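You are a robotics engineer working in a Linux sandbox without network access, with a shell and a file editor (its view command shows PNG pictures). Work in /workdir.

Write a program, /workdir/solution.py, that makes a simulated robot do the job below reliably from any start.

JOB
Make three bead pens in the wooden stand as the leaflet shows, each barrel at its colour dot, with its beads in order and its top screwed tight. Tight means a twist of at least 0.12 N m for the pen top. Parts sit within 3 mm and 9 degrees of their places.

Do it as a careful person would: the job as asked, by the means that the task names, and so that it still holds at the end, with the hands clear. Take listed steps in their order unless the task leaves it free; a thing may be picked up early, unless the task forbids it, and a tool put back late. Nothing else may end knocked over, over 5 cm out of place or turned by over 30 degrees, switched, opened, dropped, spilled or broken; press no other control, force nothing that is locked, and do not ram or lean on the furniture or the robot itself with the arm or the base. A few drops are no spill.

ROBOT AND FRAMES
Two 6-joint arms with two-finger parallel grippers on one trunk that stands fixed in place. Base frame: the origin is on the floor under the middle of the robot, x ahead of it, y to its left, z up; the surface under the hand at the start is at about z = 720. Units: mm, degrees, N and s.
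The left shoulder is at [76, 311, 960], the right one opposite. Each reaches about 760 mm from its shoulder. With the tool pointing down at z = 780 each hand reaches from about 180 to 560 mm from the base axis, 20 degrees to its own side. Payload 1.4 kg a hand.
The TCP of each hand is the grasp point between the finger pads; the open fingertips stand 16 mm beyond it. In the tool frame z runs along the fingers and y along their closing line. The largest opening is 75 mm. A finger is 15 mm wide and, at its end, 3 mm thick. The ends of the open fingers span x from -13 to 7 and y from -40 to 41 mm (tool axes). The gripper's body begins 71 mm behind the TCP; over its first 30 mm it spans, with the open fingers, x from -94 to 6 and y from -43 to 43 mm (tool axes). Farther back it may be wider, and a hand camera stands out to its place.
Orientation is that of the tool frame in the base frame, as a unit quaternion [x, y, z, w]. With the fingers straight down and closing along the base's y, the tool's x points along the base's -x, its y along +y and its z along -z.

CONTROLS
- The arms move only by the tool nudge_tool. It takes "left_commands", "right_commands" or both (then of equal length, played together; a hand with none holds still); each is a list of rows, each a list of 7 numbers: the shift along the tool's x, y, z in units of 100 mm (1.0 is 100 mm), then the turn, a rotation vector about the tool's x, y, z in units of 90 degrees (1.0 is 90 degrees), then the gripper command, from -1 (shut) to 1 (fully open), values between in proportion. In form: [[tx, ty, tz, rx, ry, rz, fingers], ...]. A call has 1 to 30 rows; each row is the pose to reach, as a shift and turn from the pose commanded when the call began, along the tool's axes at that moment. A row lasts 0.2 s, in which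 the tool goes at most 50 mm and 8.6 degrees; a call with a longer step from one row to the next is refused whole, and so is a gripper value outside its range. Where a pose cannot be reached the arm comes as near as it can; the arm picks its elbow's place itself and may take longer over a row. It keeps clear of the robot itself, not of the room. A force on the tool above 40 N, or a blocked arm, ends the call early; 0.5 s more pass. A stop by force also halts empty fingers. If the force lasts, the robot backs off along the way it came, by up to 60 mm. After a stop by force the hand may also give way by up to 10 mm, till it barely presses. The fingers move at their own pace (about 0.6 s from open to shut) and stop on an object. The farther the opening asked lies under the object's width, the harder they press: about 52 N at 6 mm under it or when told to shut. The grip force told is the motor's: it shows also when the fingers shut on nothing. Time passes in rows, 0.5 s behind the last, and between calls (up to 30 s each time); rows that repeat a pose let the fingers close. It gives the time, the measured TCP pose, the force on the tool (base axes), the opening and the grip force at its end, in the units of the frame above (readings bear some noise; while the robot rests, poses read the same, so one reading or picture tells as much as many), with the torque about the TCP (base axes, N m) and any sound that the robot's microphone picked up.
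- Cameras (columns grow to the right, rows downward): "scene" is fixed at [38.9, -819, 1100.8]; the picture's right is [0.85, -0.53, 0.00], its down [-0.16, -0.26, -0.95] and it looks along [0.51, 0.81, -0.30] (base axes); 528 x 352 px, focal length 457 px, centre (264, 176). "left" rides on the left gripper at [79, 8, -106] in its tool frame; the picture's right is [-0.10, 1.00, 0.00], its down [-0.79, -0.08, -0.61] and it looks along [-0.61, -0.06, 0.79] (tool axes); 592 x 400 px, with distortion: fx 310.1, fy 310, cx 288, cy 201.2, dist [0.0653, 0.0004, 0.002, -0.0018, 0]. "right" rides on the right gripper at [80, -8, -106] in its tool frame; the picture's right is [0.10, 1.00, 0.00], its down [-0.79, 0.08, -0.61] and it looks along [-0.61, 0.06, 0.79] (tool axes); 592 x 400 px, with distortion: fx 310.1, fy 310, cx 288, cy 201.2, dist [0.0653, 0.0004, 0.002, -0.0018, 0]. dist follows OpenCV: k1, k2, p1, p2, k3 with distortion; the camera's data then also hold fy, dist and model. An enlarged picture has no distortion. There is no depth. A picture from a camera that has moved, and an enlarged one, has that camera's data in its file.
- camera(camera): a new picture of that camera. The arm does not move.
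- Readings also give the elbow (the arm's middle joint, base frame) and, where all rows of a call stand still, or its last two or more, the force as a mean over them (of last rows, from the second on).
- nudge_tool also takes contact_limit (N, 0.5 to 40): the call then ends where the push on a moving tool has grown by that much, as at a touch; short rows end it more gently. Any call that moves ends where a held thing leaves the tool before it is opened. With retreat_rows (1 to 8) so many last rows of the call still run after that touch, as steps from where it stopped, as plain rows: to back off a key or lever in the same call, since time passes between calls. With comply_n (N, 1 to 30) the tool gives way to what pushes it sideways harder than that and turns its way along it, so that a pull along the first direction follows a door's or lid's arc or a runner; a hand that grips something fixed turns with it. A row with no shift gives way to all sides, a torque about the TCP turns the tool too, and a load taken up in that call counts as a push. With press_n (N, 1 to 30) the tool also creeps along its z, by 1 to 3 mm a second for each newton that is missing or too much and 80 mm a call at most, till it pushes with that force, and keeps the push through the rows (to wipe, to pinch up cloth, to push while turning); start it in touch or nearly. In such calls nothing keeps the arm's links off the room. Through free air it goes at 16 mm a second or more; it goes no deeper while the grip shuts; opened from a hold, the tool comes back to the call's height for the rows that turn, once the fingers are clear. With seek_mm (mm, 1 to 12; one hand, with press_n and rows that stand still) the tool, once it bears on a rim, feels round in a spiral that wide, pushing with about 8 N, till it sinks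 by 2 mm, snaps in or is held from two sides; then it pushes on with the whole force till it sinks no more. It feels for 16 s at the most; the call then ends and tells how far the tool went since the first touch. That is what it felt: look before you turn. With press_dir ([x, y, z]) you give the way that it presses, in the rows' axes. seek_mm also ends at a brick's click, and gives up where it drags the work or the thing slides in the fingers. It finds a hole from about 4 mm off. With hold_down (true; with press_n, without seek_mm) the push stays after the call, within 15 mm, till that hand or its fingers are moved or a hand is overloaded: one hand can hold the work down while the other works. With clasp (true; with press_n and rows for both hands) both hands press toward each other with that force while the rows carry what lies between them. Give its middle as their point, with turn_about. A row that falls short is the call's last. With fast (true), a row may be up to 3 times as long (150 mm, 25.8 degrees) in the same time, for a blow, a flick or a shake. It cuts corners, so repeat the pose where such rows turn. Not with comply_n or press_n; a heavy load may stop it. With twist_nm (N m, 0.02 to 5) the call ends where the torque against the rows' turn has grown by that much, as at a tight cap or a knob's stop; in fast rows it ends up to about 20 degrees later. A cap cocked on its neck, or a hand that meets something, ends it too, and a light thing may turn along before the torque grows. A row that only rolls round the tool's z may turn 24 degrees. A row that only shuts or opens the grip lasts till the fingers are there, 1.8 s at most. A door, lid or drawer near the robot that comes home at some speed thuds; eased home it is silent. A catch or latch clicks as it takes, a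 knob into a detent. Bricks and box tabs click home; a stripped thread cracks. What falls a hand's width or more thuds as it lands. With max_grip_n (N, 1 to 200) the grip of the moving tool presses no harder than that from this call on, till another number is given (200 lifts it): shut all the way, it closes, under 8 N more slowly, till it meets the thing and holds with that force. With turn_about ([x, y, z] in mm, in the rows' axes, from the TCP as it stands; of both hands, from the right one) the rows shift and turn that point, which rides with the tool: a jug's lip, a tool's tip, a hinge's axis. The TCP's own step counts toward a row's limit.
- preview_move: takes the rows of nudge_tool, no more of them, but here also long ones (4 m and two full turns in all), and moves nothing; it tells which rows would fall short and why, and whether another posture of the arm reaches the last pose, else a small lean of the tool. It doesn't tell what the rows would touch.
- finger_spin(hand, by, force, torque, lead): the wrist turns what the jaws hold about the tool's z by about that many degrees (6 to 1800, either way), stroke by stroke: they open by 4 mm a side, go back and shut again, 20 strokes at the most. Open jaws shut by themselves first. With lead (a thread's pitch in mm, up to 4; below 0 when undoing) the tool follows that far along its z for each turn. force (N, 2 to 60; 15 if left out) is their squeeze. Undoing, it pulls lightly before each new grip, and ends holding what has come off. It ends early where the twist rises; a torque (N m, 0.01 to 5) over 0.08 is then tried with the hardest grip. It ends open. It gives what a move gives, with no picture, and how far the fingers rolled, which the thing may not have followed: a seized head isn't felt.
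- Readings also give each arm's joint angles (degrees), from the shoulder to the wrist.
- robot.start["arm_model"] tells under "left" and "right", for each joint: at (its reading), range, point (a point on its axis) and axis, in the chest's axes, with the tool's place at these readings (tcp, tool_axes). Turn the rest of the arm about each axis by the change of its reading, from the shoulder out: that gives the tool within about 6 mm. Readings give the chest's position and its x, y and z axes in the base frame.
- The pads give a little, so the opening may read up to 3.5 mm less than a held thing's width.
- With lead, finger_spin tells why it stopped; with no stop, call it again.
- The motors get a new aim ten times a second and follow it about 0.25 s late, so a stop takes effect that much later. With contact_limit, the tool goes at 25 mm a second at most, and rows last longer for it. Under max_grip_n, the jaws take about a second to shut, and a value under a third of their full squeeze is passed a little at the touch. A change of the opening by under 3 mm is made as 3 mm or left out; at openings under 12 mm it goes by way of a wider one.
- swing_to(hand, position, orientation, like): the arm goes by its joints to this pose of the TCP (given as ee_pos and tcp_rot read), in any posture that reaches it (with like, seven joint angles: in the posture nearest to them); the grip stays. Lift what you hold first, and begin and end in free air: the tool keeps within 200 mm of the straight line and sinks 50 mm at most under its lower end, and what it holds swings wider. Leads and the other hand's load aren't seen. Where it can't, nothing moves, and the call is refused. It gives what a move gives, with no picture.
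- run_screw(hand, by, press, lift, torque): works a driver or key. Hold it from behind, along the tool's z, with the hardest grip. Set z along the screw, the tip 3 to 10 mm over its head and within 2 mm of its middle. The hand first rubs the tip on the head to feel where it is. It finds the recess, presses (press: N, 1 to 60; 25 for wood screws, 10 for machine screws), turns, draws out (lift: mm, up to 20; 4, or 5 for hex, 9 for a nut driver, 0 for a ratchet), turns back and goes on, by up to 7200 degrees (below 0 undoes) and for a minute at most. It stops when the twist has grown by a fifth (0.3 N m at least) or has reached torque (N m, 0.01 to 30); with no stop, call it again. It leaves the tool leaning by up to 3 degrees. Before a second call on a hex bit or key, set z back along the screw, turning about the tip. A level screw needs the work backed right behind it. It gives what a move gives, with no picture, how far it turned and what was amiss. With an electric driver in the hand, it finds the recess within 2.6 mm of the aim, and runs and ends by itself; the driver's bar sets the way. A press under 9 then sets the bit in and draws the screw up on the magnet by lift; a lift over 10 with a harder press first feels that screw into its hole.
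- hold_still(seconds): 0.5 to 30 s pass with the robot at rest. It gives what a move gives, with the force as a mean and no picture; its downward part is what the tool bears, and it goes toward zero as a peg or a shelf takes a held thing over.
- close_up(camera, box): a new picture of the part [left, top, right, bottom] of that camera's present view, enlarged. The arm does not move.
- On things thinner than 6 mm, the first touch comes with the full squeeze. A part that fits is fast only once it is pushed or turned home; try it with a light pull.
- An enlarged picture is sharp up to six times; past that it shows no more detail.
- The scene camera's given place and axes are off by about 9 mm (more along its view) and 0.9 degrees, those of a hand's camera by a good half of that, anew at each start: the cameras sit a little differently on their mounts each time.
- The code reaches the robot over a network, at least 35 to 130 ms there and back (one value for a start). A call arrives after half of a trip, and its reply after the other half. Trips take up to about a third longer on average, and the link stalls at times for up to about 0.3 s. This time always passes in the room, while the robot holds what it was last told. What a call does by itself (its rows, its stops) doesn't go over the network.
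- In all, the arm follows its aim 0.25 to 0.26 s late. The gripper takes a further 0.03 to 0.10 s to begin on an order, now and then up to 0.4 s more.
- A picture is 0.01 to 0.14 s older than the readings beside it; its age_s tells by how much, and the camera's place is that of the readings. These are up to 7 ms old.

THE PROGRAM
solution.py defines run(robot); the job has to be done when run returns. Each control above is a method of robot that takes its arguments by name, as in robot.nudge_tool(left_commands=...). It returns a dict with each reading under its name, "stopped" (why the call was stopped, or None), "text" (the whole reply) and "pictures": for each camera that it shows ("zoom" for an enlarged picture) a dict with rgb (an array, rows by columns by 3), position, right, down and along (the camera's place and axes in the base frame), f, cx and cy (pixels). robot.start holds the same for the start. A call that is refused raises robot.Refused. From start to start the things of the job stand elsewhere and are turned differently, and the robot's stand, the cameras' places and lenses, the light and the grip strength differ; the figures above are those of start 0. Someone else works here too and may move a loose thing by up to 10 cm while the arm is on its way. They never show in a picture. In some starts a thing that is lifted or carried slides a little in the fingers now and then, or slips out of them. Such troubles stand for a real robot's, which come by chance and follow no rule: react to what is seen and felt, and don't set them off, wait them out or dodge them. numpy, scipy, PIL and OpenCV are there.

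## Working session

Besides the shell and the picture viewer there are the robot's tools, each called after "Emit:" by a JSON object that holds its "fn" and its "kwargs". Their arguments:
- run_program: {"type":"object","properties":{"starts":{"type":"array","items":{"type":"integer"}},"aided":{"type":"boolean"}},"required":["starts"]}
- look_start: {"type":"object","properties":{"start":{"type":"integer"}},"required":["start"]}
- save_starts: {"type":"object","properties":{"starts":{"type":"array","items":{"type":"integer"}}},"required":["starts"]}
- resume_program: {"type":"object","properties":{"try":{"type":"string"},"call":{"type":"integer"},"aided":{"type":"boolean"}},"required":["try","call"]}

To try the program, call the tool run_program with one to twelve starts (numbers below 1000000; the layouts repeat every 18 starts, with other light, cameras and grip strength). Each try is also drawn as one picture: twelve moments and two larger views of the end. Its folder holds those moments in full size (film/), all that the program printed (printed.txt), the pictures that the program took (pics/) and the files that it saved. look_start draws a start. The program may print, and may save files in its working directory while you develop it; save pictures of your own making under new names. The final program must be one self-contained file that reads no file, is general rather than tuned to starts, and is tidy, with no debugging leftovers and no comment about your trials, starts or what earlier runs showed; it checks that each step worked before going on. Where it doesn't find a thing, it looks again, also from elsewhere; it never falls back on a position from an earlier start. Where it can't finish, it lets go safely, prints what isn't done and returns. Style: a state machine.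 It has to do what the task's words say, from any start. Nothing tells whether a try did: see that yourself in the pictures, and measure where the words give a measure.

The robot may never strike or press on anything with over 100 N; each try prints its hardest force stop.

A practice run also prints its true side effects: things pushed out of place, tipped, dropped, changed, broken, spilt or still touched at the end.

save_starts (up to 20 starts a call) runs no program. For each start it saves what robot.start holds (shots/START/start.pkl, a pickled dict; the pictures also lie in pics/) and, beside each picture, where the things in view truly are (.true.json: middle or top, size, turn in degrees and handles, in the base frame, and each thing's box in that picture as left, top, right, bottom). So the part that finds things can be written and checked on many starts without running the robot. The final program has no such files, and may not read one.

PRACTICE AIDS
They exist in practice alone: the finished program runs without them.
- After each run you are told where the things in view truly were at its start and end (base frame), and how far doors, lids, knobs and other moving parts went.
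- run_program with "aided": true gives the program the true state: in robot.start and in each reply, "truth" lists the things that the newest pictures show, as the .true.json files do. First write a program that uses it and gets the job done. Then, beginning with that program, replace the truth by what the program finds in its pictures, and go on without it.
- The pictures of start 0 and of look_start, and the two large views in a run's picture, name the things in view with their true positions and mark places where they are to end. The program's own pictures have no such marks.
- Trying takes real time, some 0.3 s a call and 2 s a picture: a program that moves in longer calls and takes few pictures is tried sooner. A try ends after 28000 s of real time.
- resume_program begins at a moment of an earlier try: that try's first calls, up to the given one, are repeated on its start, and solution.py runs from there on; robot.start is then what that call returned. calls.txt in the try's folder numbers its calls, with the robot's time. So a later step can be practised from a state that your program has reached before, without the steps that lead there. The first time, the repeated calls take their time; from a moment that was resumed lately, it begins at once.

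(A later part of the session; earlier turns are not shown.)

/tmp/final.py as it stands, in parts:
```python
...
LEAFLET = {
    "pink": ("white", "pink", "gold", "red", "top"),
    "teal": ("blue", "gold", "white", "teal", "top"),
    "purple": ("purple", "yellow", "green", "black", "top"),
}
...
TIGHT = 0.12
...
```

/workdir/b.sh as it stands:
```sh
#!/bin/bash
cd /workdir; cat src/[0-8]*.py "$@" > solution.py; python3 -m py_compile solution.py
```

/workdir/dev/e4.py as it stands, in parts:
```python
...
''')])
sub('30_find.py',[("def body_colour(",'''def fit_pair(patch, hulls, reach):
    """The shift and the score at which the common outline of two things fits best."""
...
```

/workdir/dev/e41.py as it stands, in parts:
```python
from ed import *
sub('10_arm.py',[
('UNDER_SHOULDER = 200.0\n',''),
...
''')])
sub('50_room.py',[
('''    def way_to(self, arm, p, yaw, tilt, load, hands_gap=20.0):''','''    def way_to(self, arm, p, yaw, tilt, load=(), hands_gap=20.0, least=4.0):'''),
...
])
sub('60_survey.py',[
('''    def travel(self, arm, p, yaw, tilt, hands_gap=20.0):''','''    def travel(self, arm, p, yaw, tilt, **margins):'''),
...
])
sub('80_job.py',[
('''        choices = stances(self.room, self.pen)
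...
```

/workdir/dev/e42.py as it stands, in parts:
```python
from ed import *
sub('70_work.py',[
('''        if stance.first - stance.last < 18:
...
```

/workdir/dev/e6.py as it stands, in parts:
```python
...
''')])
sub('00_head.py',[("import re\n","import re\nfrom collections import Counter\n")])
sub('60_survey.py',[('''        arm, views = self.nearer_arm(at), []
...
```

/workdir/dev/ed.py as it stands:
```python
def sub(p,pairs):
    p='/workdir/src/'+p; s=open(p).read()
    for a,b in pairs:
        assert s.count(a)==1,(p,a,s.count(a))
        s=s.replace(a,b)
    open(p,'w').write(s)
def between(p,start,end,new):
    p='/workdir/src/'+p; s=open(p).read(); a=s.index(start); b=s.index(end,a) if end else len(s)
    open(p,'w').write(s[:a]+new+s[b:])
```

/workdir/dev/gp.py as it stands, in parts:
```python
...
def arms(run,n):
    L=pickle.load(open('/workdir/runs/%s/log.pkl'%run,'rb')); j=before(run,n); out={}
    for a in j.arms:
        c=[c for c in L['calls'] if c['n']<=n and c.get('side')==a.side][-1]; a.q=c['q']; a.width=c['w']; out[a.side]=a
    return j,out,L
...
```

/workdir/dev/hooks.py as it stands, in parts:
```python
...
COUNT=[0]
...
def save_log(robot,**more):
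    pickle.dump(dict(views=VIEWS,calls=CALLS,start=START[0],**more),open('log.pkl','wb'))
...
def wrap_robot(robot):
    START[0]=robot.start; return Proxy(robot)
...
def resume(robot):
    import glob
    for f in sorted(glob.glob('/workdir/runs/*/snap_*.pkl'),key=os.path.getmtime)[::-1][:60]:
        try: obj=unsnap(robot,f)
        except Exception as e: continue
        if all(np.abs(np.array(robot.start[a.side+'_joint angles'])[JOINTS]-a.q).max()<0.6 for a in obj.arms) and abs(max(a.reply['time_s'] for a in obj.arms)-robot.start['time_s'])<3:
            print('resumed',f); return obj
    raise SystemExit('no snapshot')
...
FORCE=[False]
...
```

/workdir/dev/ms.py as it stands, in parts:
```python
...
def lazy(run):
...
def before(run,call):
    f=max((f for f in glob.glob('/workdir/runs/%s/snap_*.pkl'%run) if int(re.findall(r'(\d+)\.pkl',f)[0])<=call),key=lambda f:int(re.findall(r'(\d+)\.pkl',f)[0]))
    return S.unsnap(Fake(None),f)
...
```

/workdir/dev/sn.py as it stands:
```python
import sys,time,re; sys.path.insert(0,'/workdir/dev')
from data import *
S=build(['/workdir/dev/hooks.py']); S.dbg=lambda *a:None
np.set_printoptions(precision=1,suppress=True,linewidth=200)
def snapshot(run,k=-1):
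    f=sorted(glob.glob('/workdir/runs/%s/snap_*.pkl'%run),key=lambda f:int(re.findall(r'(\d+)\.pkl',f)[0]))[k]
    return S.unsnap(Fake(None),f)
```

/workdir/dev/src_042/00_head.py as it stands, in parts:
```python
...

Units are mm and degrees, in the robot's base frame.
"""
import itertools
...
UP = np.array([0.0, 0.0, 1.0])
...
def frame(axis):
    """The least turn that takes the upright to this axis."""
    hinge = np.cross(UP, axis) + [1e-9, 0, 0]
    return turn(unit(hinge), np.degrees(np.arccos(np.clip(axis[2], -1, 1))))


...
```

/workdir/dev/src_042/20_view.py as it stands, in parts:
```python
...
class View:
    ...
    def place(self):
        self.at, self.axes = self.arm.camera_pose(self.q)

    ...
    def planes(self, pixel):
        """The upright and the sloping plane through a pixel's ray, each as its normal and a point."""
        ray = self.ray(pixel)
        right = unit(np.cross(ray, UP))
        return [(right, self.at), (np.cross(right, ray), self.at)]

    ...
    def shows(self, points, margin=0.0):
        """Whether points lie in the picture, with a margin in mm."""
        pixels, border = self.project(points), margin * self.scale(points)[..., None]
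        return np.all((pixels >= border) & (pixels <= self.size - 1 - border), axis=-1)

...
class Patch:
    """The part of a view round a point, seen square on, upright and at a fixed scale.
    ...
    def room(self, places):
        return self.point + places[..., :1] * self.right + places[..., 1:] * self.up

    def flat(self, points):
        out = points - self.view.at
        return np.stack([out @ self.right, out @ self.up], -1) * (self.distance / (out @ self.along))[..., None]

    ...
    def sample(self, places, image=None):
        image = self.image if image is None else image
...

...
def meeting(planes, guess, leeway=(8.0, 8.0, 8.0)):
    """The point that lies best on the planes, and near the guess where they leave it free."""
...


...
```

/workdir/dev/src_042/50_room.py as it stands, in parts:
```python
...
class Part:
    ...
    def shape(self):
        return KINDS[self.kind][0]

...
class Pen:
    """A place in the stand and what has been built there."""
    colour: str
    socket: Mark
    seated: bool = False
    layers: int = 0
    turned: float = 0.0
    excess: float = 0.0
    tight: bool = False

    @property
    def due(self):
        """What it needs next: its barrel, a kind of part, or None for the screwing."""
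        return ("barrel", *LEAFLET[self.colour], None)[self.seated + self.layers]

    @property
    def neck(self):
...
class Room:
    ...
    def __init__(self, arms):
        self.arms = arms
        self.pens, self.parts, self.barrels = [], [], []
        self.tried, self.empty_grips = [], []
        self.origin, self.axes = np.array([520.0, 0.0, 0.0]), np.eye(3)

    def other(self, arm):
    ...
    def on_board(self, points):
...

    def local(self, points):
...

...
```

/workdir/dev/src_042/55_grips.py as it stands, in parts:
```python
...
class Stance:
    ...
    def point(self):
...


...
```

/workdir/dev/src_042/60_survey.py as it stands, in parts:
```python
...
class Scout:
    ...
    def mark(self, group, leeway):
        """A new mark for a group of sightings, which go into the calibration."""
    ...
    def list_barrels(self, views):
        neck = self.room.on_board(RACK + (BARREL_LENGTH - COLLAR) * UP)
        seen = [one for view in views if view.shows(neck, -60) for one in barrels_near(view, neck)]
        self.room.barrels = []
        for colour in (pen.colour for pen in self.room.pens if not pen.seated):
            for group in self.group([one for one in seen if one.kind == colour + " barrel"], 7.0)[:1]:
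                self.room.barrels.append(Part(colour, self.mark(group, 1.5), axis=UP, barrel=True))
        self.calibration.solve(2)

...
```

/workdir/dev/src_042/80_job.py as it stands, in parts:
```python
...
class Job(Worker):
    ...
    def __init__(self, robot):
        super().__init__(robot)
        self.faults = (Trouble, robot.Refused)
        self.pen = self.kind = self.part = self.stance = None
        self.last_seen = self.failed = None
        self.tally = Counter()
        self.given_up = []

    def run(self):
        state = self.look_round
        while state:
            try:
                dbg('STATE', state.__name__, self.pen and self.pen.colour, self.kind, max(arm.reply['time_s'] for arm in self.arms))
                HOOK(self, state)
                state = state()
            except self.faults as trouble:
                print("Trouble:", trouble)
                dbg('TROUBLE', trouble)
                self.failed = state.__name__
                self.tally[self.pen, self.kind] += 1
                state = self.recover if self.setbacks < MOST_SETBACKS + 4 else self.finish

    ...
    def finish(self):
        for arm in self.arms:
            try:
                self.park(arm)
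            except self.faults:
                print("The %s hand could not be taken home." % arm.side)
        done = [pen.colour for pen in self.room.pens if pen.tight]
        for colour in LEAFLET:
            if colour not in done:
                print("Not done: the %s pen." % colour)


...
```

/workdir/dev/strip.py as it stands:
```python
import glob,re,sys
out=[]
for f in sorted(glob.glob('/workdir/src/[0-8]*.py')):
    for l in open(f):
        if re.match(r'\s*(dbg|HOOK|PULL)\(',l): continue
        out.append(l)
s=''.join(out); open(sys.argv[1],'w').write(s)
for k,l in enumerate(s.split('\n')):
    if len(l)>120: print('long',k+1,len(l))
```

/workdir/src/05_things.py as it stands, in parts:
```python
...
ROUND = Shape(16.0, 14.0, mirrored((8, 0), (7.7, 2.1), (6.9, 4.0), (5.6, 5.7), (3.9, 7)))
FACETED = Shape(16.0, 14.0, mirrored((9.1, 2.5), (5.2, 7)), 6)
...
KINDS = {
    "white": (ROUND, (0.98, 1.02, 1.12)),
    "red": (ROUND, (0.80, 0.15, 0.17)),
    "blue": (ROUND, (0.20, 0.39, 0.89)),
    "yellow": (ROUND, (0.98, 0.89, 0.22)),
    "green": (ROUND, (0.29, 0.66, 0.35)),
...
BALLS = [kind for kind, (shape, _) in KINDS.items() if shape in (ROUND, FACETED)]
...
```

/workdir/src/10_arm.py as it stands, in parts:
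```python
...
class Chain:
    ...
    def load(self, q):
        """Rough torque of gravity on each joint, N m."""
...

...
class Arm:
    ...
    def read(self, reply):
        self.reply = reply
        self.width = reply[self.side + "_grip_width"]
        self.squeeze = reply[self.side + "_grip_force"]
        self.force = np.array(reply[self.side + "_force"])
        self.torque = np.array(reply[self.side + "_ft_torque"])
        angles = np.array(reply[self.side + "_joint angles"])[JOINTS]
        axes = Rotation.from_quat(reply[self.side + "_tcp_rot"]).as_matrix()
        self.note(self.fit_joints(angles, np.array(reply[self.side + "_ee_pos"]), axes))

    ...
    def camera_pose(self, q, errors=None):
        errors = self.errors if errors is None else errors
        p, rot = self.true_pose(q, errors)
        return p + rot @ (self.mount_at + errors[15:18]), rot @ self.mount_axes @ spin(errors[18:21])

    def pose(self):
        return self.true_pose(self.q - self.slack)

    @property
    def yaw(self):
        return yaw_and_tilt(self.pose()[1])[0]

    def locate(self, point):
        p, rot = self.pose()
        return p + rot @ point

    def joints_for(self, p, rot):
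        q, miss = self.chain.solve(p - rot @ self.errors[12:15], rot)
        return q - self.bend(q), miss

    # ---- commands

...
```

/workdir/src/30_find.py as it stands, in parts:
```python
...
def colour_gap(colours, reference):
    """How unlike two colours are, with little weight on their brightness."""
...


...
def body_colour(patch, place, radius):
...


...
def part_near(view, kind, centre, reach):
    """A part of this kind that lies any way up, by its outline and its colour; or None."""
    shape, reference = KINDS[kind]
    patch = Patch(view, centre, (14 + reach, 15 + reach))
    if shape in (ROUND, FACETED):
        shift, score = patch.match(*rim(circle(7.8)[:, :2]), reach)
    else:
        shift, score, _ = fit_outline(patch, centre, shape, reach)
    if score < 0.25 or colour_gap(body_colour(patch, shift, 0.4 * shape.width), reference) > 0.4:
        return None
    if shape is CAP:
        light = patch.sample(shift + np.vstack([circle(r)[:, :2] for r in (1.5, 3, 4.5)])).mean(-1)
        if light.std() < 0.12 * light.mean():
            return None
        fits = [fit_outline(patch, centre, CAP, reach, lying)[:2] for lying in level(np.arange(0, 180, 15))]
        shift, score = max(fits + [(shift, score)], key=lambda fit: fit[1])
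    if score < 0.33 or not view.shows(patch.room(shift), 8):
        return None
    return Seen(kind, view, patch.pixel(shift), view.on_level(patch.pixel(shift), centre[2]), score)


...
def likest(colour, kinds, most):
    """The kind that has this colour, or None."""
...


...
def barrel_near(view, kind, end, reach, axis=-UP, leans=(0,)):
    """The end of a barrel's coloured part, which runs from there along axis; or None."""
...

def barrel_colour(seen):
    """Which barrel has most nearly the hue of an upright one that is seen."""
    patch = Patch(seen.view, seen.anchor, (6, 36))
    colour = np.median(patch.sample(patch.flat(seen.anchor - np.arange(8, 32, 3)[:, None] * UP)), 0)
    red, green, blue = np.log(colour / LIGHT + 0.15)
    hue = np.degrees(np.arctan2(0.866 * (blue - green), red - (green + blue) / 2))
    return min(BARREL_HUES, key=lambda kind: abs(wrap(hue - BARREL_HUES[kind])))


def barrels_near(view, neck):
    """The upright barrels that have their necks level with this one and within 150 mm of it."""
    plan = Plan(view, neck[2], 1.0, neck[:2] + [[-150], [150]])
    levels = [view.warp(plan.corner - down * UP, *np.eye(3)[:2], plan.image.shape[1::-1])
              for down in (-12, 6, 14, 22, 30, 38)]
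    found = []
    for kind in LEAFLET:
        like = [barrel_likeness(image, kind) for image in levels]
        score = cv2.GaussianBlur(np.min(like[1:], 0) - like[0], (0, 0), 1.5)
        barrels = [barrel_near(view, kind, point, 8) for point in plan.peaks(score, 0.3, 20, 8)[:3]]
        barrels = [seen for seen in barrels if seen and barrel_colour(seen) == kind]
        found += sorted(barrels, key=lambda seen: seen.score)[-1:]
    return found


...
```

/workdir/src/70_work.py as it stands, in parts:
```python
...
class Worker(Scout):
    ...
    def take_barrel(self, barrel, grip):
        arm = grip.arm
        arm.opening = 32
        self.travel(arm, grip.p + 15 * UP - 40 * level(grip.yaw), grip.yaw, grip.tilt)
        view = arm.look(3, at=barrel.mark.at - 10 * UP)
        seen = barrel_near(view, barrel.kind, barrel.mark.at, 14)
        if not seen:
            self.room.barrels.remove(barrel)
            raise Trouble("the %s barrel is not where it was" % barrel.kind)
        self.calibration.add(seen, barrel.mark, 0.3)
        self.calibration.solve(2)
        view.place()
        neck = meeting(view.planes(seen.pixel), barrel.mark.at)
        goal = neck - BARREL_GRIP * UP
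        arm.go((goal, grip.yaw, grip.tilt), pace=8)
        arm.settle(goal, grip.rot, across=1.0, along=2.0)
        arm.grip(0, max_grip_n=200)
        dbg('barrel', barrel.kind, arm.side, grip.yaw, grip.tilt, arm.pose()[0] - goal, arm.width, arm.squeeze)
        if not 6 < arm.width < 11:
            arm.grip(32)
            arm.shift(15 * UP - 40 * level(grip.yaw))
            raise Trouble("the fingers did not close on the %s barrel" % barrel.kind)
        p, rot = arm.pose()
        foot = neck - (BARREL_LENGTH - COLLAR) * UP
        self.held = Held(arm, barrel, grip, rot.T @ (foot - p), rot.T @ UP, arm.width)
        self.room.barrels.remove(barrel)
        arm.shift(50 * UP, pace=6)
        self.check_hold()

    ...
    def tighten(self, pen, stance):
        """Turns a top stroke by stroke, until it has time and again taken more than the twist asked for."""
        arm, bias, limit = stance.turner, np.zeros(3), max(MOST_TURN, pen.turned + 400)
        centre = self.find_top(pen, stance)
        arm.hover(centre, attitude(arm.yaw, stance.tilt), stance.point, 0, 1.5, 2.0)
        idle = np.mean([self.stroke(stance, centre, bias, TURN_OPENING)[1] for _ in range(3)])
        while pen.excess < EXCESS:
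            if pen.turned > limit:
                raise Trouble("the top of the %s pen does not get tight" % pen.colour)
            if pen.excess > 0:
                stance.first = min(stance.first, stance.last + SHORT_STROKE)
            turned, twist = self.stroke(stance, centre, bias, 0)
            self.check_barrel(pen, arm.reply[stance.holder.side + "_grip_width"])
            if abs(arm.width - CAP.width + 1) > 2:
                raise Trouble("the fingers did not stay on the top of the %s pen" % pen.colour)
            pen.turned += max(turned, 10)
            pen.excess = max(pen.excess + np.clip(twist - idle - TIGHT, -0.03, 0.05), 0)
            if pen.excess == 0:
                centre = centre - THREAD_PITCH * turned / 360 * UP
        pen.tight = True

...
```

```bash
cd /workdir/dev; cat > bk2.py <<'EOF'
from ms import *
out=[]
for run in sorted(os.path.basename(r) for r in glob.glob('/workdir/runs/04[12]_*')):
    L,V,view=lazy(run); j=before(run,min(int(re.findall(r'(\d+)\.pkl',f)[0]) for f in glob.glob('/workdir/runs/%s/snap_*.pkl'%run)))
    first=min(n for n in V if V[n][1]['tag']=='take_barrel'); views=[]
    for n in sorted(V):
        if n>first: break
        if V[n][1]['tag'] not in('sweep','find_stand'): continue
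        v=view(n); a=j.arms[v.arm.side=='right']; v.arm.errors=a.errors; v.arm.white=a.white; v.place(); views.append(v)
    neck=j.room.on_board(S.RACK+(S.BARREL_LENGTH-S.COLLAR)*S.UP)
    seen=[o for v in views if v.shows(neck,-60) for o in S.barrels_near(v,neck)]
    for o in seen: out.append((run,o.view.call,o.kind,j.room.local(o.anchor)[:2]-[80,dict(p=-320,t=-220)[o.kind[0]] if o.kind[:2]!='pu' else -270],o.score,j.room.local(o.anchor)[:2]))
    if run[-3:] in('122','129','136','124','126'):
        print(run)
        for o in out:
            if o[0]==run and o[2][:2]!='pu': print('  ',o[1],o[2],o[3],'%.2f'%o[4])
pickle.dump(out,open('/tmp/bk2.pkl','wb'))
import pickle
H=pickle.load(open('/tmp/bh.pkl','rb'))
from collections import defaultdict
R=defaultdict(list); Vs={}
for run,n,k,c in H:
    if run not in Vs: Vs[run]=lazy(run)[1]
    r,g,b=np.log(c/S.LIGHT+0.15); R[k,Vs[run][n][1]['tag']].append(np.degrees(np.arctan2(.866*(b-g),r-(g+b)/2))%360)
for k,v in R.items(): print(k,len(v),np.percentile(v,[0,5,50,95,100]))
EOF
timeout 560 python3 bk2.py
```

```text
041_start122
   4 pink barrel [0.1 1.8] 0.68
   9 pink barrel [0.  3.9] 0.86
   25 pink barrel [1.2 2.2] 0.75
   25 teal barrel [-4.7  7.6] 0.52
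   35 pink barrel [-0.9  4.4] 0.64
   35 teal barrel [-6.2 15.5] 0.48
   41 pink barrel [-1.7  3.8] 0.82
   47 pink barrel [-0.8  4. ] 0.87
   47 teal barrel [-129.8 -113.2] 0.37
   48 teal barrel [-130.1 -113.2] 0.39
   49 pink barrel [-111.1   12.7] 0.40
   53 teal barrel [-3.2  3.6] 0.58
041_start124
   9 pink barrel [0.2 3.3] 0.88
   25 teal barrel [-2.1  7.3] 0.51
   30 pink barrel [ 6.6 -6.9] 0.79
   41 pink barrel [-2.6  4.6] 0.85
   41 teal barrel [-140.   -96.5] 0.37
   47 pink barrel [0.6 3.7] 0.89
   47 teal barrel [-0.8  1.8] 0.55
   48 pink barrel [-97.6  -7.7] 0.39
   52 teal barrel [-1.9  4.5] 0.67
042_start126
   9 pink barrel [-4.   0.5] 0.79
   9 teal barrel [-23.1   2.1] 0.40
   25 pink barrel [-1.1 -3.2] 0.70
   25 teal barrel [-3.4  2.3] 0.63
   35 pink barrel [-7.2  9.3] 0.62
   35 teal barrel [-11.   14.4] 0.52
   41 pink barrel [-5.6  1.3] 0.73
   47 pink barrel [-4.6  1.2] 0.85
   47 teal barrel [-144.1 -117. ] 0.38
   48 pink barrel [-111.9  -18.5] 0.43
   49 pink barrel [-110.6    7.5] 0.36
   52 pink barrel [-4.1  0.1] 0.89
   52 teal barrel [-4.7  0.4] 0.73
   57 pink barrel [-3.7  0.5] 0.79
042_start129
   4 pink barrel [ 2.2 -8.8] 0.78
   4 teal barrel [-3.4  0.3] 0.47
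   9 pink barrel [ 1.6 -2.5] 0.91
   9 teal barrel [-1.2  0.1] 0.50
   25 pink barrel [-6.6 18.8] 0.65
   35 pink barrel [  7.4 -20.9] 0.68
   35 teal barrel [0.9 3.5] 0.49
   41 pink barrel [-24.1  -0.7] 0.60
   41 teal barrel [-5. -6.] 0.38
   47 pink barrel [ 1.7 -0.3] 0.91
   47 teal barrel [-126.  -116.3] 0.37
   48 pink barrel [-108.3  -12. ] 0.45
   48 teal barrel [-125.9 -116.3] 0.40
   49 pink barrel [-106.6    9.5] 0.39
   49 teal barrel [-128.1  -73.1] 0.30
   52 teal barrel [-1.2 -0.3] 0.55
   53 teal barrel [-0.7 -1.5] 0.91
042_start136
   9 teal barrel [-4.6 -1.1] 0.46
   30 teal barrel [-0.2  2.2] 0.54
   35 teal barrel [-8.2  7.7] 0.49
   47 pink barrel [-1.7 -0.1] 0.86
   47 teal barrel [-2.5 -2. ] 0.58
   48 pink barrel [-107.5  -25.9] 0.43
   48 teal barrel [-125.6 -125.1] 0.33
   53 teal barrel [-4.3 -0. ] 0.62
('teal', 'find_stand') 33 [175.7 179.3 183.1 194.6 195.9]
('purple', 'find_stand') 46 [58.8 65.1 78.6 86.6 91.8]
('teal', 'sweep') 179 [174.6 178.3 184.5 192.3 199.5]
('purple', 'sweep') 167 [59.3 65.9 79.8 87.3 97. ]
('purple', 'take_barrel') 34 [  5.   69.  344.  353.1 353.7]
('pink', 'take_barrel') 33 [ 16.3  22.1 334.5 339.  339.6]
('pink', 'find_stand') 49 [ 4.2 12.  17.8 25.9 27.7]
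('pink', 'sweep') 132 [ 4.2 11.9 19.8 30.9 37.4]
('teal', 'take_barrel') 2 [185.2 185.6 188.7 191.8 192.2]
```

```bash
cd /workdir/dev; python3 - <<'EOF'
from ed import *
sub('30_find.py',[('''def barrel_colour(seen):
    """Which barrel has most nearly the hue of an upright one that is seen."""
    patch = Patch(seen.view, seen.anchor, (6, 36))
    colour = np.median(patch.sample(patch.flat(seen.anchor - np.arange(8, 32, 3)[:, None] * UP)), 0)
''','''def barrel_colour(seen, near):
    """Which barrel has most nearly the hue of an upright one whose neck is seen near a point."""
    neck = meeting(seen.view.planes(seen.pixel), near)
    patch = Patch(seen.view, neck, (6, 36))
    colour = np.median(patch.sample(patch.flat(neck - np.arange(8, 32, 3)[:, None] * UP)), 0)
'''),
("barrel_colour(seen) == kind","barrel_colour(seen, seen.anchor) == kind"),
('''    shape, reference = KINDS[kind]
    patch = Patch(view, centre, (14 + reach, 15 + reach))
    if shape in (ROUND, FACETED):
''','''    shape, alike = KINDS[kind][0], BALLS if kind in BALLS else [kind]
    patch = Patch(view, centre, (14 + reach, 15 + reach))
    if kind in BALLS:
'''),
("colour_gap(body_colour(patch, shift, 0.4 * shape.width), reference) > 0.4:","likest(body_colour(patch, shift, 0.4 * shape.width), alike, 0.4) != kind:"),
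])
sub('60_survey.py',[('''            for group in self.group([one for one in seen if one.kind == colour + " barrel"], 7.0)[:1]:
''','''            own = [one for one in seen if one.kind == colour + " barrel"]
            in_rack = [one for one in own if np.linalg.norm(one.anchor - neck) < 80]
            for group in self.group(in_rack or own, 16.0)[:1]:
''')])
sub('70_work.py',[('''        if not seen:
            self.room.barrels.remove(barrel)''','''        if not seen or barrel_colour(seen, barrel.mark.at) != barrel.kind:
            self.room.barrels.remove(barrel)''')])
EOF
cat > bk3.py <<'EOF'
from ms import *
from collections import defaultdict
R=defaultdict(list)
for run in sorted(os.path.basename(r) for r in glob.glob('/workdir/runs/04[012]_*')):
    L,V,view=lazy(run)
    for n in sorted(V):
        if V[n][1]['tag']!='take_barrel': continue
        j=before(run,n); pens=[p for p in j.room.pens if not p.seated]
        if not pens: continue
        B=[b for b in j.room.barrels if b.kind==pens[0].colour]
        if not B: continue
        b=B[0]; v=view(n); seen=S.barrel_near(v,b.kind,b.mark.at,14)
        if not seen: print(run,n,'none'); continue
        neck=S.meeting(v.planes(seen.pixel),b.mark.at); p=S.Patch(v,neck,(6,36)); c=np.median(p.sample(p.flat(neck-np.arange(8,32,3)[:,None]*S.UP)),0)
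        r,g,bl=np.log(c/S.LIGHT+0.15); R[b.kind].append(int(np.degrees(np.arctan2(.866*(bl-g),r-(g+bl)/2))%360))
        if S.barrel_colour(seen,b.mark.at)!=b.kind: print(run,n,b.kind,R[b.kind][-1])
for k,v in R.items(): print(k,sorted(v))
EOF
timeout 560 python3 bk3.py
cat > /tmp/rs.py <<'EOF'

def HOOK(job,state):
    if state.__name__=='choose':
        HOOK.n=getattr(HOOK,'n',0)+1
        if all(p.layers==5 for p in job.room.pens) or COUNT[0]>HOOK.end: raise SystemError('done')
def run(robot):
    robot=wrap_robot(robot); job=resume(robot); FORCE[0]=True; HOOK.end=COUNT[0]+330
    job.look_round=job.choose; job.faults=(Trouble,robot.Refused)
    try: job.run()
    except SystemError as e: print(e)
    finally: save_log(robot)
EOF
cp /tmp/rs.py r4.py; for s in 126 127 130; do echo $s; grep -n "STATE fetch .* top" ../runs/042_start$s/dbg.txt | head -4; ls ../runs/042_start$s | grep snap | sort -t_ -k2 -n | tr '\n' ' '; done
```

```text
040_start106 97 pink 49
040_start90 97 pink 50
041_start120 96 pink 48
042_start129 112 pink 64
teal [181, 182, 182, 182, 182, 183, 183, 183, 183, 183, 184, 184, 184, 184, 185, 185, 185, 185, 185, 185, 185, 186, 187, 187, 187, 187, 187, 188, 188, 188, 188, 188, 189, 190, 191, 195]
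purple [71, 77, 79, 79, 81, 82, 83, 83, 83, 83, 84, 84, 84, 84, 85, 85, 85, 86, 86, 86, 86, 87, 87, 87, 87, 87, 88, 88, 88, 89, 90, 90, 90, 92, 97]
pink [20, 21, 22, 23, 23, 24, 26, 26, 27, 27, 27, 28, 28, 28, 29, 29, 29, 29, 31, 31, 32, 35, 35, 36, 37, 38, 39, 40, 42, 45, 48, 49, 50, 64]
126
465: 834 STATE fetch pink top 1211.80
508: 883 STATE fetch teal top 1277.40
700:1627 STATE fetch purple top 2353.00
752:1727 STATE fetch purple top 2558.50
snap_103.pkl snap_132.pkl snap_165.pkl snap_195.pkl snap_214.pkl snap_257.pkl snap_303.pkl snap_356.pkl snap_411.pkl snap_454.pkl snap_505.pkl snap_542.pkl snap_595.pkl snap_638.pkl snap_681.pkl snap_728.pkl snap_834.pkl snap_883.pkl snap_1009.pkl snap_1222.pkl snap_1420.pkl snap_1627.pkl snap_1727.pkl snap_1780.pkl snap_1949.pkl snap_2074.pkl snap_2329.pkl snap_2516.pkl snap_2602.pkl 127
425: 754 STATE fetch pink top 1068.80
454: 790 STATE fetch teal top 1120.60
764:1792 STATE fetch purple top 2748.50
819:1899 STATE fetch purple top 2963.30
snap_91.pkl snap_124.pkl snap_154.pkl snap_182.pkl snap_201.pkl snap_245.pkl snap_289.pkl snap_333.pkl snap_378.pkl snap_435.pkl snap_468.pkl snap_516.pkl snap_563.pkl snap_615.pkl snap_656.pkl snap_700.pkl snap_754.pkl snap_790.pkl snap_922.pkl snap_1093.pkl snap_1105.pkl snap_1117.pkl snap_1165.pkl snap_1324.pkl snap_1558.pkl snap_1792.pkl snap_1899.pkl snap_1964.pkl snap_2265.pkl snap_2347.pkl snap_2525.pkl 130
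407: 731 STATE fetch pink top 1133.20
436: 768 STATE fetch teal top 1188.90
744:1549 STATE fetch purple top 2624.40
snap_92.pkl snap_118.pkl snap_147.pkl snap_178.pkl snap_220.pkl snap_261.pkl snap_301.pkl snap_347.pkl snap_387.pkl snap_442.pkl snap_480.pkl snap_538.pkl snap_564.pkl snap_602.pkl snap_645.pkl snap_687.pkl snap_731.pkl snap_768.pkl snap_869.pkl snap_932.pkl snap_1007.pkl snap_1075.pkl snap_1127.pkl snap_1176.pkl snap_1218.pkl snap_1302.pkl snap_1549.pkl snap_1598.pkl snap_1740.pkl snap_1927.pkl 
```

```bash
cd /workdir/dev; python3 - <<'EOF'
from ed import *
sub('30_find.py',[('''def barrel_colour(seen, near):
    """Which barrel has most nearly the hue of an upright one whose neck is seen near a point."""
    neck = meeting(seen.view.planes(seen.pixel), near)
    patch = Patch(seen.view, neck, (6, 36))
    colour = np.median(patch.sample(patch.flat(neck - np.arange(8, 32, 3)[:, None] * UP)), 0)
''','''def barrel_colour(seen):
    """Which barrel has most nearly the hue of an upright one that is seen."""
    patch = Patch(seen.view, seen.anchor, (6, 36))
    colour = np.median(patch.sample(patch.flat(seen.anchor - np.arange(8, 32, 3)[:, None] * UP)), 0)
'''),
("barrel_colour(seen, seen.anchor) == kind","barrel_colour(seen) == kind")])
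sub('70_work.py',[('''        if not seen or barrel_colour(seen, barrel.mark.at) != barrel.kind:
''','''        if not seen:
''')])
EOF
cat > bk4.py <<'EOF'
from ms import *
for run in ['041_start122','042_start129','042_start136','041_start124','042_start126','041_start111']:
    L,V,view=lazy(run); j=before(run,min(int(re.findall(r'(\d+)\.pkl',f)[0]) for f in glob.glob('/workdir/runs/%s/snap_*.pkl'%run)))
    first=min(n for n in V if V[n][1]['tag']=='take_barrel'); views=[]
    for n in sorted(V):
        if n>first: break
        if V[n][1]['tag'] not in('sweep','find_stand'): continue
        v=view(n); v.arm=j.arms[v.arm.side=='right']; v.place(); views.append(v)
    j.list_barrels(views); print(run,[(b.kind,j.room.local(b.mark.at)) for b in j.room.barrels],flush=True)
EOF
timeout 500 python3 bk4.py; cd ..; ./b.sh dev/hooks.py dev/r4.py
```

```text
041_start122 [('pink', array([  78.7, -315.9,  806.3])), ('teal', array([  78.6, -217.2,  804.1])), ('purple', array([  78.3, -266.7,  804.9]))]
042_start129 [('pink', array([  79.5, -321. ,  808. ])), ('teal', array([  79.1, -220.5,  805.8])), ('purple', array([  78.5, -270.1,  806.3]))]
042_start136 [('pink', array([  78.2, -320.5,  806. ])), ('teal', array([  78.3, -221.2,  804.4])), ('purple', array([  78.4, -271.2,  804.9]))]
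041_start124 [('pink', array([  79.3, -316.2,  806.9])), ('teal', array([  81. , -217.1,  804.2])), ('purple', array([  80.3, -266.8,  804.7]))]
042_start126 [('pink', array([  75.2, -319.3,  806.2])), ('teal', array([  77.1, -220.5,  804.6])), ('purple', array([  76.1, -269.9,  804.9]))]
041_start111 [('pink', array([  79.7, -321.6,  807.3])), ('teal', array([  77.2, -221. ,  805. ])), ('purple', array([  78.6, -271.5,  806.4]))]
```

Emit:
{"fn": "resume_program", "kwargs": {"try": "042_start130", "call": 731}}

```text
start 130: the program crashed; ended at 1133 s after 0 calls; force stops 0; side effects: none; picture: runs/043_start130/film.png
truly, at the start (base frame, mm): pen barrel middle [495.0, -270.0, 796.0], turned -90.0 degrees; round bead middle [365.0, 295.0, 733.0], turned -90.0 degrees; faceted bead middle [301.0, -159.0, 733.0], turned 72.0 degrees; flat bead middle [306.0, 377.0, 730.0], turned 151.0 degrees; round bead middle [422.0, 253.0, 733.0], turned 38.0 degrees; pen barrel middle [495.0, -170.0, 796.0], turned -90.0 degrees; round bead middle [308.0, -89.0, 733.0], turned 139.0 degrees; flat bead middle [305.0, 240.0, 730.0], turned -90.0 degrees; round bead middle [400.0, 428.0, 733.0], turned 85.0 degrees; faceted bead middle [360.0, 256.0, 733.0], turned 6.0 degrees; pen barrel middle [495.0, -220.0, 796.0], turned -90.0 degrees; faceted bead middle [325.0, 302.0, 733.0], turned 54.0 degrees; round bead middle [438.0, 313.0, 733.0], turned -139.0 degrees; flat bead middle [354.0, 401.0, 730.0], turned -49.0 degrees; pen top middle [266.0, 175.0, 733.0], turned 145.0 degrees; pen top middle [240.0, 53.0, 727.0], turned 126.0 degrees
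truly, at the end (base frame, mm): pen barrel middle [412.0, 120.0, 802.0], turned -56.0 degrees; round bead middle [415.0, 49.0, 845.0], turned -108.0 degrees; faceted bead middle [410.0, 120.0, 837.0], turned 110.0 degrees; flat bead middle [410.0, 120.0, 848.0], turned 89.0 degrees; round bead middle [409.0, 120.0, 859.0], turned 33.0 degrees; pen barrel middle [415.0, 49.0, 802.0], turned -69.0 degrees; round bead middle [415.0, 49.0, 823.0], turned 153.0 degrees; flat bead middle [415.0, 49.0, 834.0], turned -118.0 degrees; round bead middle [411.0, 120.0, 823.0], turned 29.0 degrees; faceted bead middle [415.0, 49.0, 859.0], turned 46.0 degrees; pen barrel middle [414.0, -19.0, 802.0], turned -62.0 degrees; faceted bead middle [414.0, -19.0, 823.0], turned -23.0 degrees; round bead middle [414.0, -19.0, 837.0], turned 152.0 degrees; round bead middle [413.0, -19.0, 851.0], turned 61.0 degrees; flat bead middle [413.0, -18.0, 862.0], turned -112.0 degrees; pen top middle [266.0, 175.0, 733.0], turned 145.0 degrees
no snapshot
```

```bash
cd /workdir; python3 - <<'EOF'
s=open('dev/hooks.py').read()
s=s.replace("for f in sorted(glob.glob('/workdir/runs/*/snap_*.pkl'),key=os.path.getmtime)[::-1][:60]:","for f in [f for g in SNAPS for f in glob.glob('/workdir/runs/'+g)]:")
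open('dev/hooks.py','w').write(s)
s=open('dev/r4.py').read()
if 'SNAPS' not in s: open('dev/r4.py','w').write("\nSNAPS=['042_start130/snap_731.pkl','042_start127/snap_754.pkl']"+s)
EOF
./b.sh dev/hooks.py dev/r4.py
```

```text
(no output)
```

Emit:
{"fn": "resume_program", "kwargs": {"try": "042_start130", "call": 731}}

```text
start 130: the program ran to its end; ended at 1351 s after 166 calls; force stops 0; side effects: none; picture: runs/044_start130/film.png
truly, at the start (base frame, mm): pen barrel middle [495.0, -270.0, 796.0], turned -90.0 degrees; round bead middle [365.0, 295.0, 733.0], turned -90.0 degrees; faceted bead middle [301.0, -159.0, 733.0], turned 72.0 degrees; flat bead middle [306.0, 377.0, 730.0], turned 151.0 degrees; round bead middle [422.0, 253.0, 733.0], turned 38.0 degrees; pen barrel middle [495.0, -170.0, 796.0], turned -90.0 degrees; round bead middle [308.0, -89.0, 733.0], turned 139.0 degrees; flat bead middle [305.0, 240.0, 730.0], turned -90.0 degrees; round bead middle [400.0, 428.0, 733.0], turned 85.0 degrees; faceted bead middle [360.0, 256.0, 733.0], turned 6.0 degrees; pen barrel middle [495.0, -220.0, 796.0], turned -90.0 degrees; faceted bead middle [325.0, 302.0, 733.0], turned 54.0 degrees; round bead middle [438.0, 313.0, 733.0], turned -139.0 degrees; flat bead middle [354.0, 401.0, 730.0], turned -49.0 degrees; pen top middle [266.0, 175.0, 733.0], turned 145.0 degrees; pen top middle [240.0, 53.0, 727.0], turned 126.0 degrees
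truly, at the end (base frame, mm): pen barrel middle [413.0, 120.0, 802.0], turned -57.0 degrees; round bead middle [416.0, 50.0, 845.0], turned -109.0 degrees; faceted bead middle [411.0, 120.0, 837.0], turned 110.0 degrees; flat bead middle [411.0, 119.0, 848.0], turned 89.0 degrees; round bead middle [411.0, 119.0, 859.0], turned 33.0 degrees; pen barrel middle [415.0, 50.0, 802.0], turned -70.0 degrees; round bead middle [416.0, 50.0, 823.0], turned 152.0 degrees; flat bead middle [416.0, 50.0, 834.0], turned -118.0 degrees; round bead middle [412.0, 120.0, 823.0], turned 28.0 degrees; faceted bead middle [416.0, 50.0, 859.0], turned 45.0 degrees; pen barrel middle [415.0, -19.0, 802.0], turned -61.0 degrees; faceted bead middle [416.0, -18.0, 823.0], turned -21.0 degrees; round bead middle [416.0, -18.0, 837.0], turned 153.0 degrees; round bead middle [416.0, -18.0, 851.0], turned 62.0 degrees; flat bead middle [416.0, -17.0, 862.0], turned -111.0 degrees; pen top middle [416.0, 50.0, 874.0], turned 131.0 degrees
resumed /workdir/runs/042_start130/snap_731.pkl
done
```

```bash
cd /workdir; grep "pull\|sunk\|TROUBLE\|STATE \(place\|check\)\|check top" runs/044_start130/dbg.txt
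```

```text
 744 STATE place pink top 1156.80
 765  sunk 11.11 -5.40 [-1.8  0.8  2.1]
 772   pull 13.72 [-0.7 11.9]
 775  sunk 14.95 -4.32 [-2.3  2.   2.7]
 777 STATE check pink top 1198.90
 778 check top 0.77 [ 0.7 -2.5] gap 0.14
 794 STATE place teal top 1225.30
 827  sunk 11.89 -4.81 [-4.6 -3.   0.1]
 836   pull 10.89 [-2.3  9. ]
 839  sunk 12.59 -3.68 [-3.3 -2.8  2.5]
 841 STATE check teal top 1277.70
 842 check top 0.80 [-2.4 -1.7] gap 0.23
 856 STATE place purple top 1302.20
 884  sunk 11.22 -4.90 [-4.6 -1.9  2.1]
 891   pull 13.29 [-3.3 11.7]
 894  sunk 15.06 -3.99 [-3.8 -3.3  2. ]
 896 STATE check purple top 1351.00
 897 check top 0.80 [-5.7 -0.6] gap 0.21
```

```bash
cd /workdir; for f in runs/03[5-9]_*/dbg.txt runs/04[012]_*/dbg.txt; do awk -v f=$f '/STATE/{st=$3" "$4" "$5} /TROUBLE/{ if ($0 ~ /slipped|barrel/) print f, $1, st, "|", substr($0,index($0,"TROUBLE")+8)}' $f; done | sed 's/runs.//; s/.dbg.txt//' | head -70; cat runs/04[012]_*/dbg.txt | grep TROUBLE | sed 's/^ *[0-9]* TROUBLE //; s/\(white\|red\|blue\|yellow\|green\|pink\|teal\|purple\|gold\|black\)/X/g' | sort | uniq -c | sort -rn
```

```text
035_start41 856 screw teal None | the fingers did not close on the teal barrel
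035_start41 869 screw teal None | the fingers did not close on the teal barrel
035_start45 869 screw teal None | the teal barrel is not to be seen
035_start45 880 screw teal None | the teal barrel is not to be seen
035_start51 99 fetch_barrel teal barrel | the teal barrel is not where it was
035_start51 99 fetch_barrel teal barrel | the teal barrel cannot be taken
035_start51 99 fetch_barrel teal barrel | the teal barrel cannot be taken
035_start51 99 fetch_barrel teal barrel | the teal barrel cannot be taken
035_start51 99 fetch_barrel teal barrel | the teal barrel cannot be taken
035_start51 99 fetch_barrel teal barrel | the teal barrel cannot be taken
035_start51 99 fetch_barrel teal barrel | the teal barrel cannot be taken
038_start70 1266 screw pink None | the pink barrel is not to be seen
038_start70 1273 screw pink None | the pink barrel is not to be seen
038_start70 1280 screw pink None | the pink barrel is not to be seen
039_start81 108 place pink barrel | the pink barrel is not to be seen over its socket
039_start81 148 place teal barrel | the teal barrel is not to be seen over its socket
039_start85 108 fetch_barrel pink barrel | the pink barrel is not where it was
039_start85 117 fetch_barrel pink barrel | the pink barrel is not where it was
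039_start85 126 fetch_barrel pink barrel | the pink barrel is not where it was
039_start85 146 place pink barrel | the pink barrel is not to be seen over its socket
039_start85 228 place teal barrel | the teal barrel is not to be seen over its socket
040_start93 115 fetch_barrel pink barrel | the pink barrel is not where it was
041_start111 1248 move purple top | the top part slipped out
041_start116 1153 place purple top | the top part slipped out
041_start117 1827 screw purple None | the fingers did not close on the purple barrel
041_start117 1850 screw purple None | the fingers did not close on the purple barrel
041_start117 2340 screw purple None | the fingers did not close on the purple barrel
041_start117 2362 screw purple None | the fingers did not close on the purple barrel
042_start127 881 move teal top | the top part slipped out
042_start129 180 fetch_barrel purple barrel | the purple barrel is not where it was
042_start129 186 fetch_barrel purple barrel | the purple barrel is not to be found
042_start129 192 fetch_barrel purple barrel | the purple barrel is not to be found
042_start129 198 fetch_barrel purple barrel | the purple barrel is not to be found
042_start129 204 fetch_barrel purple barrel | the purple barrel is not to be found
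042_start129 210 fetch_barrel purple barrel | the purple barrel is not to be found
042_start129 216 fetch_barrel purple barrel | the purple barrel is not to be found
042_start129 222 fetch_barrel purple barrel | the purple barrel is not to be found
042_start129 228 fetch_barrel purple barrel | the purple barrel is not to be found
042_start129 234 fetch_barrel purple barrel | the purple barrel is not to be found
042_start137 270 place pink white | the white part slipped out
     21 the X part does not go on the X pen
     18 the X part is not where it was
     16 the rod of the X pen is not to be seen
     16 no clear way for the left arm
     15 no X part is to be found
     14 the top part did not come between the fingers
     13 the left hand is not to be seen from the side
      9 the top part does not go on the X pen
      9 the right hand has no room to turn
      9 the X barrel is not to be found
      6 the left hand has no room to turn
      6 the fingers did not close on the top part
      6 the X part did not come between the fingers
      5 the top part does not come over the rod of the X pen
      5 the top of the X pen does not get tight
      4 the fingers did not stay on the top of the X pen
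      4 the fingers did not close on the X barrel
      3 the top part slipped out
      2 the top part has turned in the fingers
      2 the left arm did not get through
      2 the fingers did not close on the X part
      2 the X barrel is not where it was
      2 no clear way for the right arm
      1 the top part is not where it was
      1 the X part slipped out
      1 the X part has turned in the fingers
      1 the X part does not come over the rod of the X pen
```

```bash
cd /workdir/dev; python3 - <<'EOF'
from ed import *
sub('00_head.py',[('''Units are mm and degrees, in the robot's base frame.
''','''The hand cameras survey the table and calibrate the arms on what they see. One
hand then carries each part while the other watches from the side, and at last
one hand holds each barrel while the other screws its top tight. The class Job,
at the end, is the state machine.

Units are mm and degrees, in the robot's base frame.
''')])
sub('10_arm.py',[('''        self.squeeze = reply[self.side + "_grip_force"]\n''','')])
sub('50_room.py',[('''        self.origin, self.axes = np.array([520.0, 0.0, 0.0]), np.eye(3)
''','''        # Until the stand has been seen, the board counts as far away.
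        self.origin, self.axes = np.array([2000.0, 0.0, 0.0]), np.eye(3)
''')])
sub('70_work.py',[('''            pen.turned += max(turned, 10)
            pen.excess = max(pen.excess + np.clip(twist - idle - TIGHT, -0.03, 0.05), 0)
''','''            pen.turned, pen.twist = pen.turned + max(turned, 10), twist - idle
            pen.excess = max(pen.excess + np.clip(pen.twist - TIGHT, -0.03, 0.05), 0)
''')])
sub('50_room.py',[('''    turned: float = 0.0
''','''    turned: float = 0.0
    twist: float = 0.0
''')])
sub('80_job.py',[('''(Trouble, robot.Refused)''','''(Trouble, robot.Refused, ValueError, cv2.error)'''),
('''                print("Trouble:", trouble)
''','''                print("Trouble at %.0f s: %s" % (self.time, trouble))
'''),
('''    @property
    def setbacks(self):''','''    @property
    def time(self):
        return max(arm.reply["time_s"] for arm in self.arms)

    @property
    def setbacks(self):'''),
('''        done = [pen.colour for pen in self.room.pens if pen.tight]
        for colour in LEAFLET:
            if colour not in done:
                print("Not done: the %s pen." % colour)
''','''        done = {pen.colour: pen for pen in self.room.pens if pen.tight}
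        for colour in LEAFLET:
            if pen := done.get(colour):
                print("Done: the %s pen; its top took %.2f N m after %.0f degrees." % (colour, pen.twist, pen.turned))
            else:
                print("Not done: the %s pen." % colour)
''')])
s=open('hooks.py').read()
s+="\nArm.squeeze=property(lambda s: s.reply[s.side+'_grip_force'])\n"
open('hooks.py','w').write(s)
EOF
python3 --version; python3 strip.py /tmp/final.py; python3 lint.py /tmp/final.py; grep -n -i "dbg\|hook\|trial\|start [0-9]\|TODO\|debug" /tmp/final.py; grep -n "^\s*#" /tmp/final.py | wc -l; python3 - <<'EOF'
import re
s=open('/tmp/final.py').read()
print(len(re.findall(r'\n\n\n\n',s)), [m.start() for m in re.finditer(r'[ \t]+\n',s)][:5])
for m in re.finditer(r'# -{20,}.*',s): print(repr(s[m.start()-30:m.end()+40]))
EOF
```

```text
Python 3.13.15
unused ['_'] []
attrs never read []
2350:        A top takes hold of the rod as soon as it is on, so it is never carried off without a trial lift.
37
0 []
'@ level(yaw), -axes[2, 2]))\n\n\n# ---------------------------------------------------------------- the things of the job\n\nTABLE_Z = 720.0\nMAT_Z = 726.0\nBENCH = '
'= 2400.0\nSHORT_STROKE = 45.0\n\n# ---------------------------------------------------------------- arms\n\nJOINTS = [0, 1, 3, 4, 5, 6]\nBACKLASH ='
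'ture["along"]]).as_matrix()\n\n\n# ---------------------------------------------------------------- pictures\n\nclass View:\n    """A picture of a hand'
's) * normals).sum(-1).max(1)\n\n# ---------------------------------------------------------------- finding things in a view\n\n@dataclass\nclass Seen:\n    """A thing '
'its, key=lambda fit: fit[1])\n\n# ---------------------------------------------------------------- calibration\n\n@dataclass(eq=False)\nclass Mark:\n    "'
'iss, jac.reshape(-1, len(x))\n\n# ---------------------------------------------------------------- the room and ways through it\n\n@dataclass(eq=False)\nclass Part:\n    "'
'ield p[k], yaws[k], tilts[k]\n\n# ---------------------------------------------------------------- choosing how to hold things\n\n# The cost of putting a part down once'
'air: pair[0]) if total < 30]\n\n# ---------------------------------------------------------------- looking round\n\n# Where the cameras look: a point of t'
'rt.shape, 2.0, part.axis)[2]\n\n# ---------------------------------------------------------------- the steps of the work\n\n@dataclass\nclass Held:\n    """A part i'
':\n            self.park(arm)\n\n# ---------------------------------------------------------------- the job, as a state machine\n\nMOST_SETBACKS = 10\n\n\nclass Job(Worker)'
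```

```bash
cd /workdir/dev; python3 - <<'EOF'
from ed import *
sub('70_work.py',[("so it is never carried off without a trial lift.","so it is never carried off without a light pull first.")])
s=open('strip.py').read()
s=s.replace("s=''.join(out);","s=re.sub(r'\\n+(# -{20,})',r'\\n\\n\\n\\1',''.join(out));")
open('strip.py','w').write(s)
EOF
python3 strip.py /workdir/solution.py; python3 lint.py; cp ../solution.py final_A.py; cd ..; python3 -m py_compile solution.py; sed -n '/^class Job/,$p' solution.py | head -60
```

```text
unused ['_'] []
attrs never read []
class Job(Worker):
    """Each state is a method that returns the next state; any trouble leads to the state recover."""

    def __init__(self, robot):
        super().__init__(robot)
        self.faults = (Trouble, robot.Refused, ValueError, cv2.error)
        self.pen = self.kind = self.part = self.stance = None
        self.last_seen = self.failed = None
        self.tally = Counter()
        self.given_up = []

    def run(self):
        state = self.look_round
        while state:
            try:
                state = state()
            except self.faults as trouble:
                print("Trouble at %.0f s: %s" % (self.time, trouble))
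                self.failed = state.__name__
                self.tally[self.pen, self.kind] += 1
                state = self.recover if self.setbacks < MOST_SETBACKS + 4 else self.finish

    @property
    def time(self):
        return max(arm.reply["time_s"] for arm in self.arms)

    @property
    def setbacks(self):
        """How often the present step has been held up."""
        return self.tally[self.pen, self.kind]

    def in_turn(self, *choices):
        """The first choice at first, and the next one after each setback."""
        return choices[self.setbacks % len(choices)]

    def look_round(self):
        self.survey()
        return self.choose

    def choose(self):
        """Goes by the leaflet: the barrels, the beads layer by layer, the tops, and then the screwing."""
        pens = [pen for pen in self.room.pens if not pen.tight and pen not in self.given_up]
        if not pens:
            return self.finish
        self.pen = min(pens, key=lambda pen: pen.seated + pen.layers)
        self.kind = self.pen.due
        if self.setbacks >= MOST_SETBACKS:
            return self.give_up
        if self.kind is None:
            return self.screw
        if self.kind == "barrel":
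            return self.fetch_barrel
        return self.fetch if self.listed(self.kind) else self.search_table

    def search_table(self):
        """Looks all over the table for a part of the kind that is due."""
        if not self.look_everywhere(self.kind):
            self.tally[self.pen, self.kind] += 3
            raise Trouble("no %s part is to be found" % self.kind)
        return self.fetch
```

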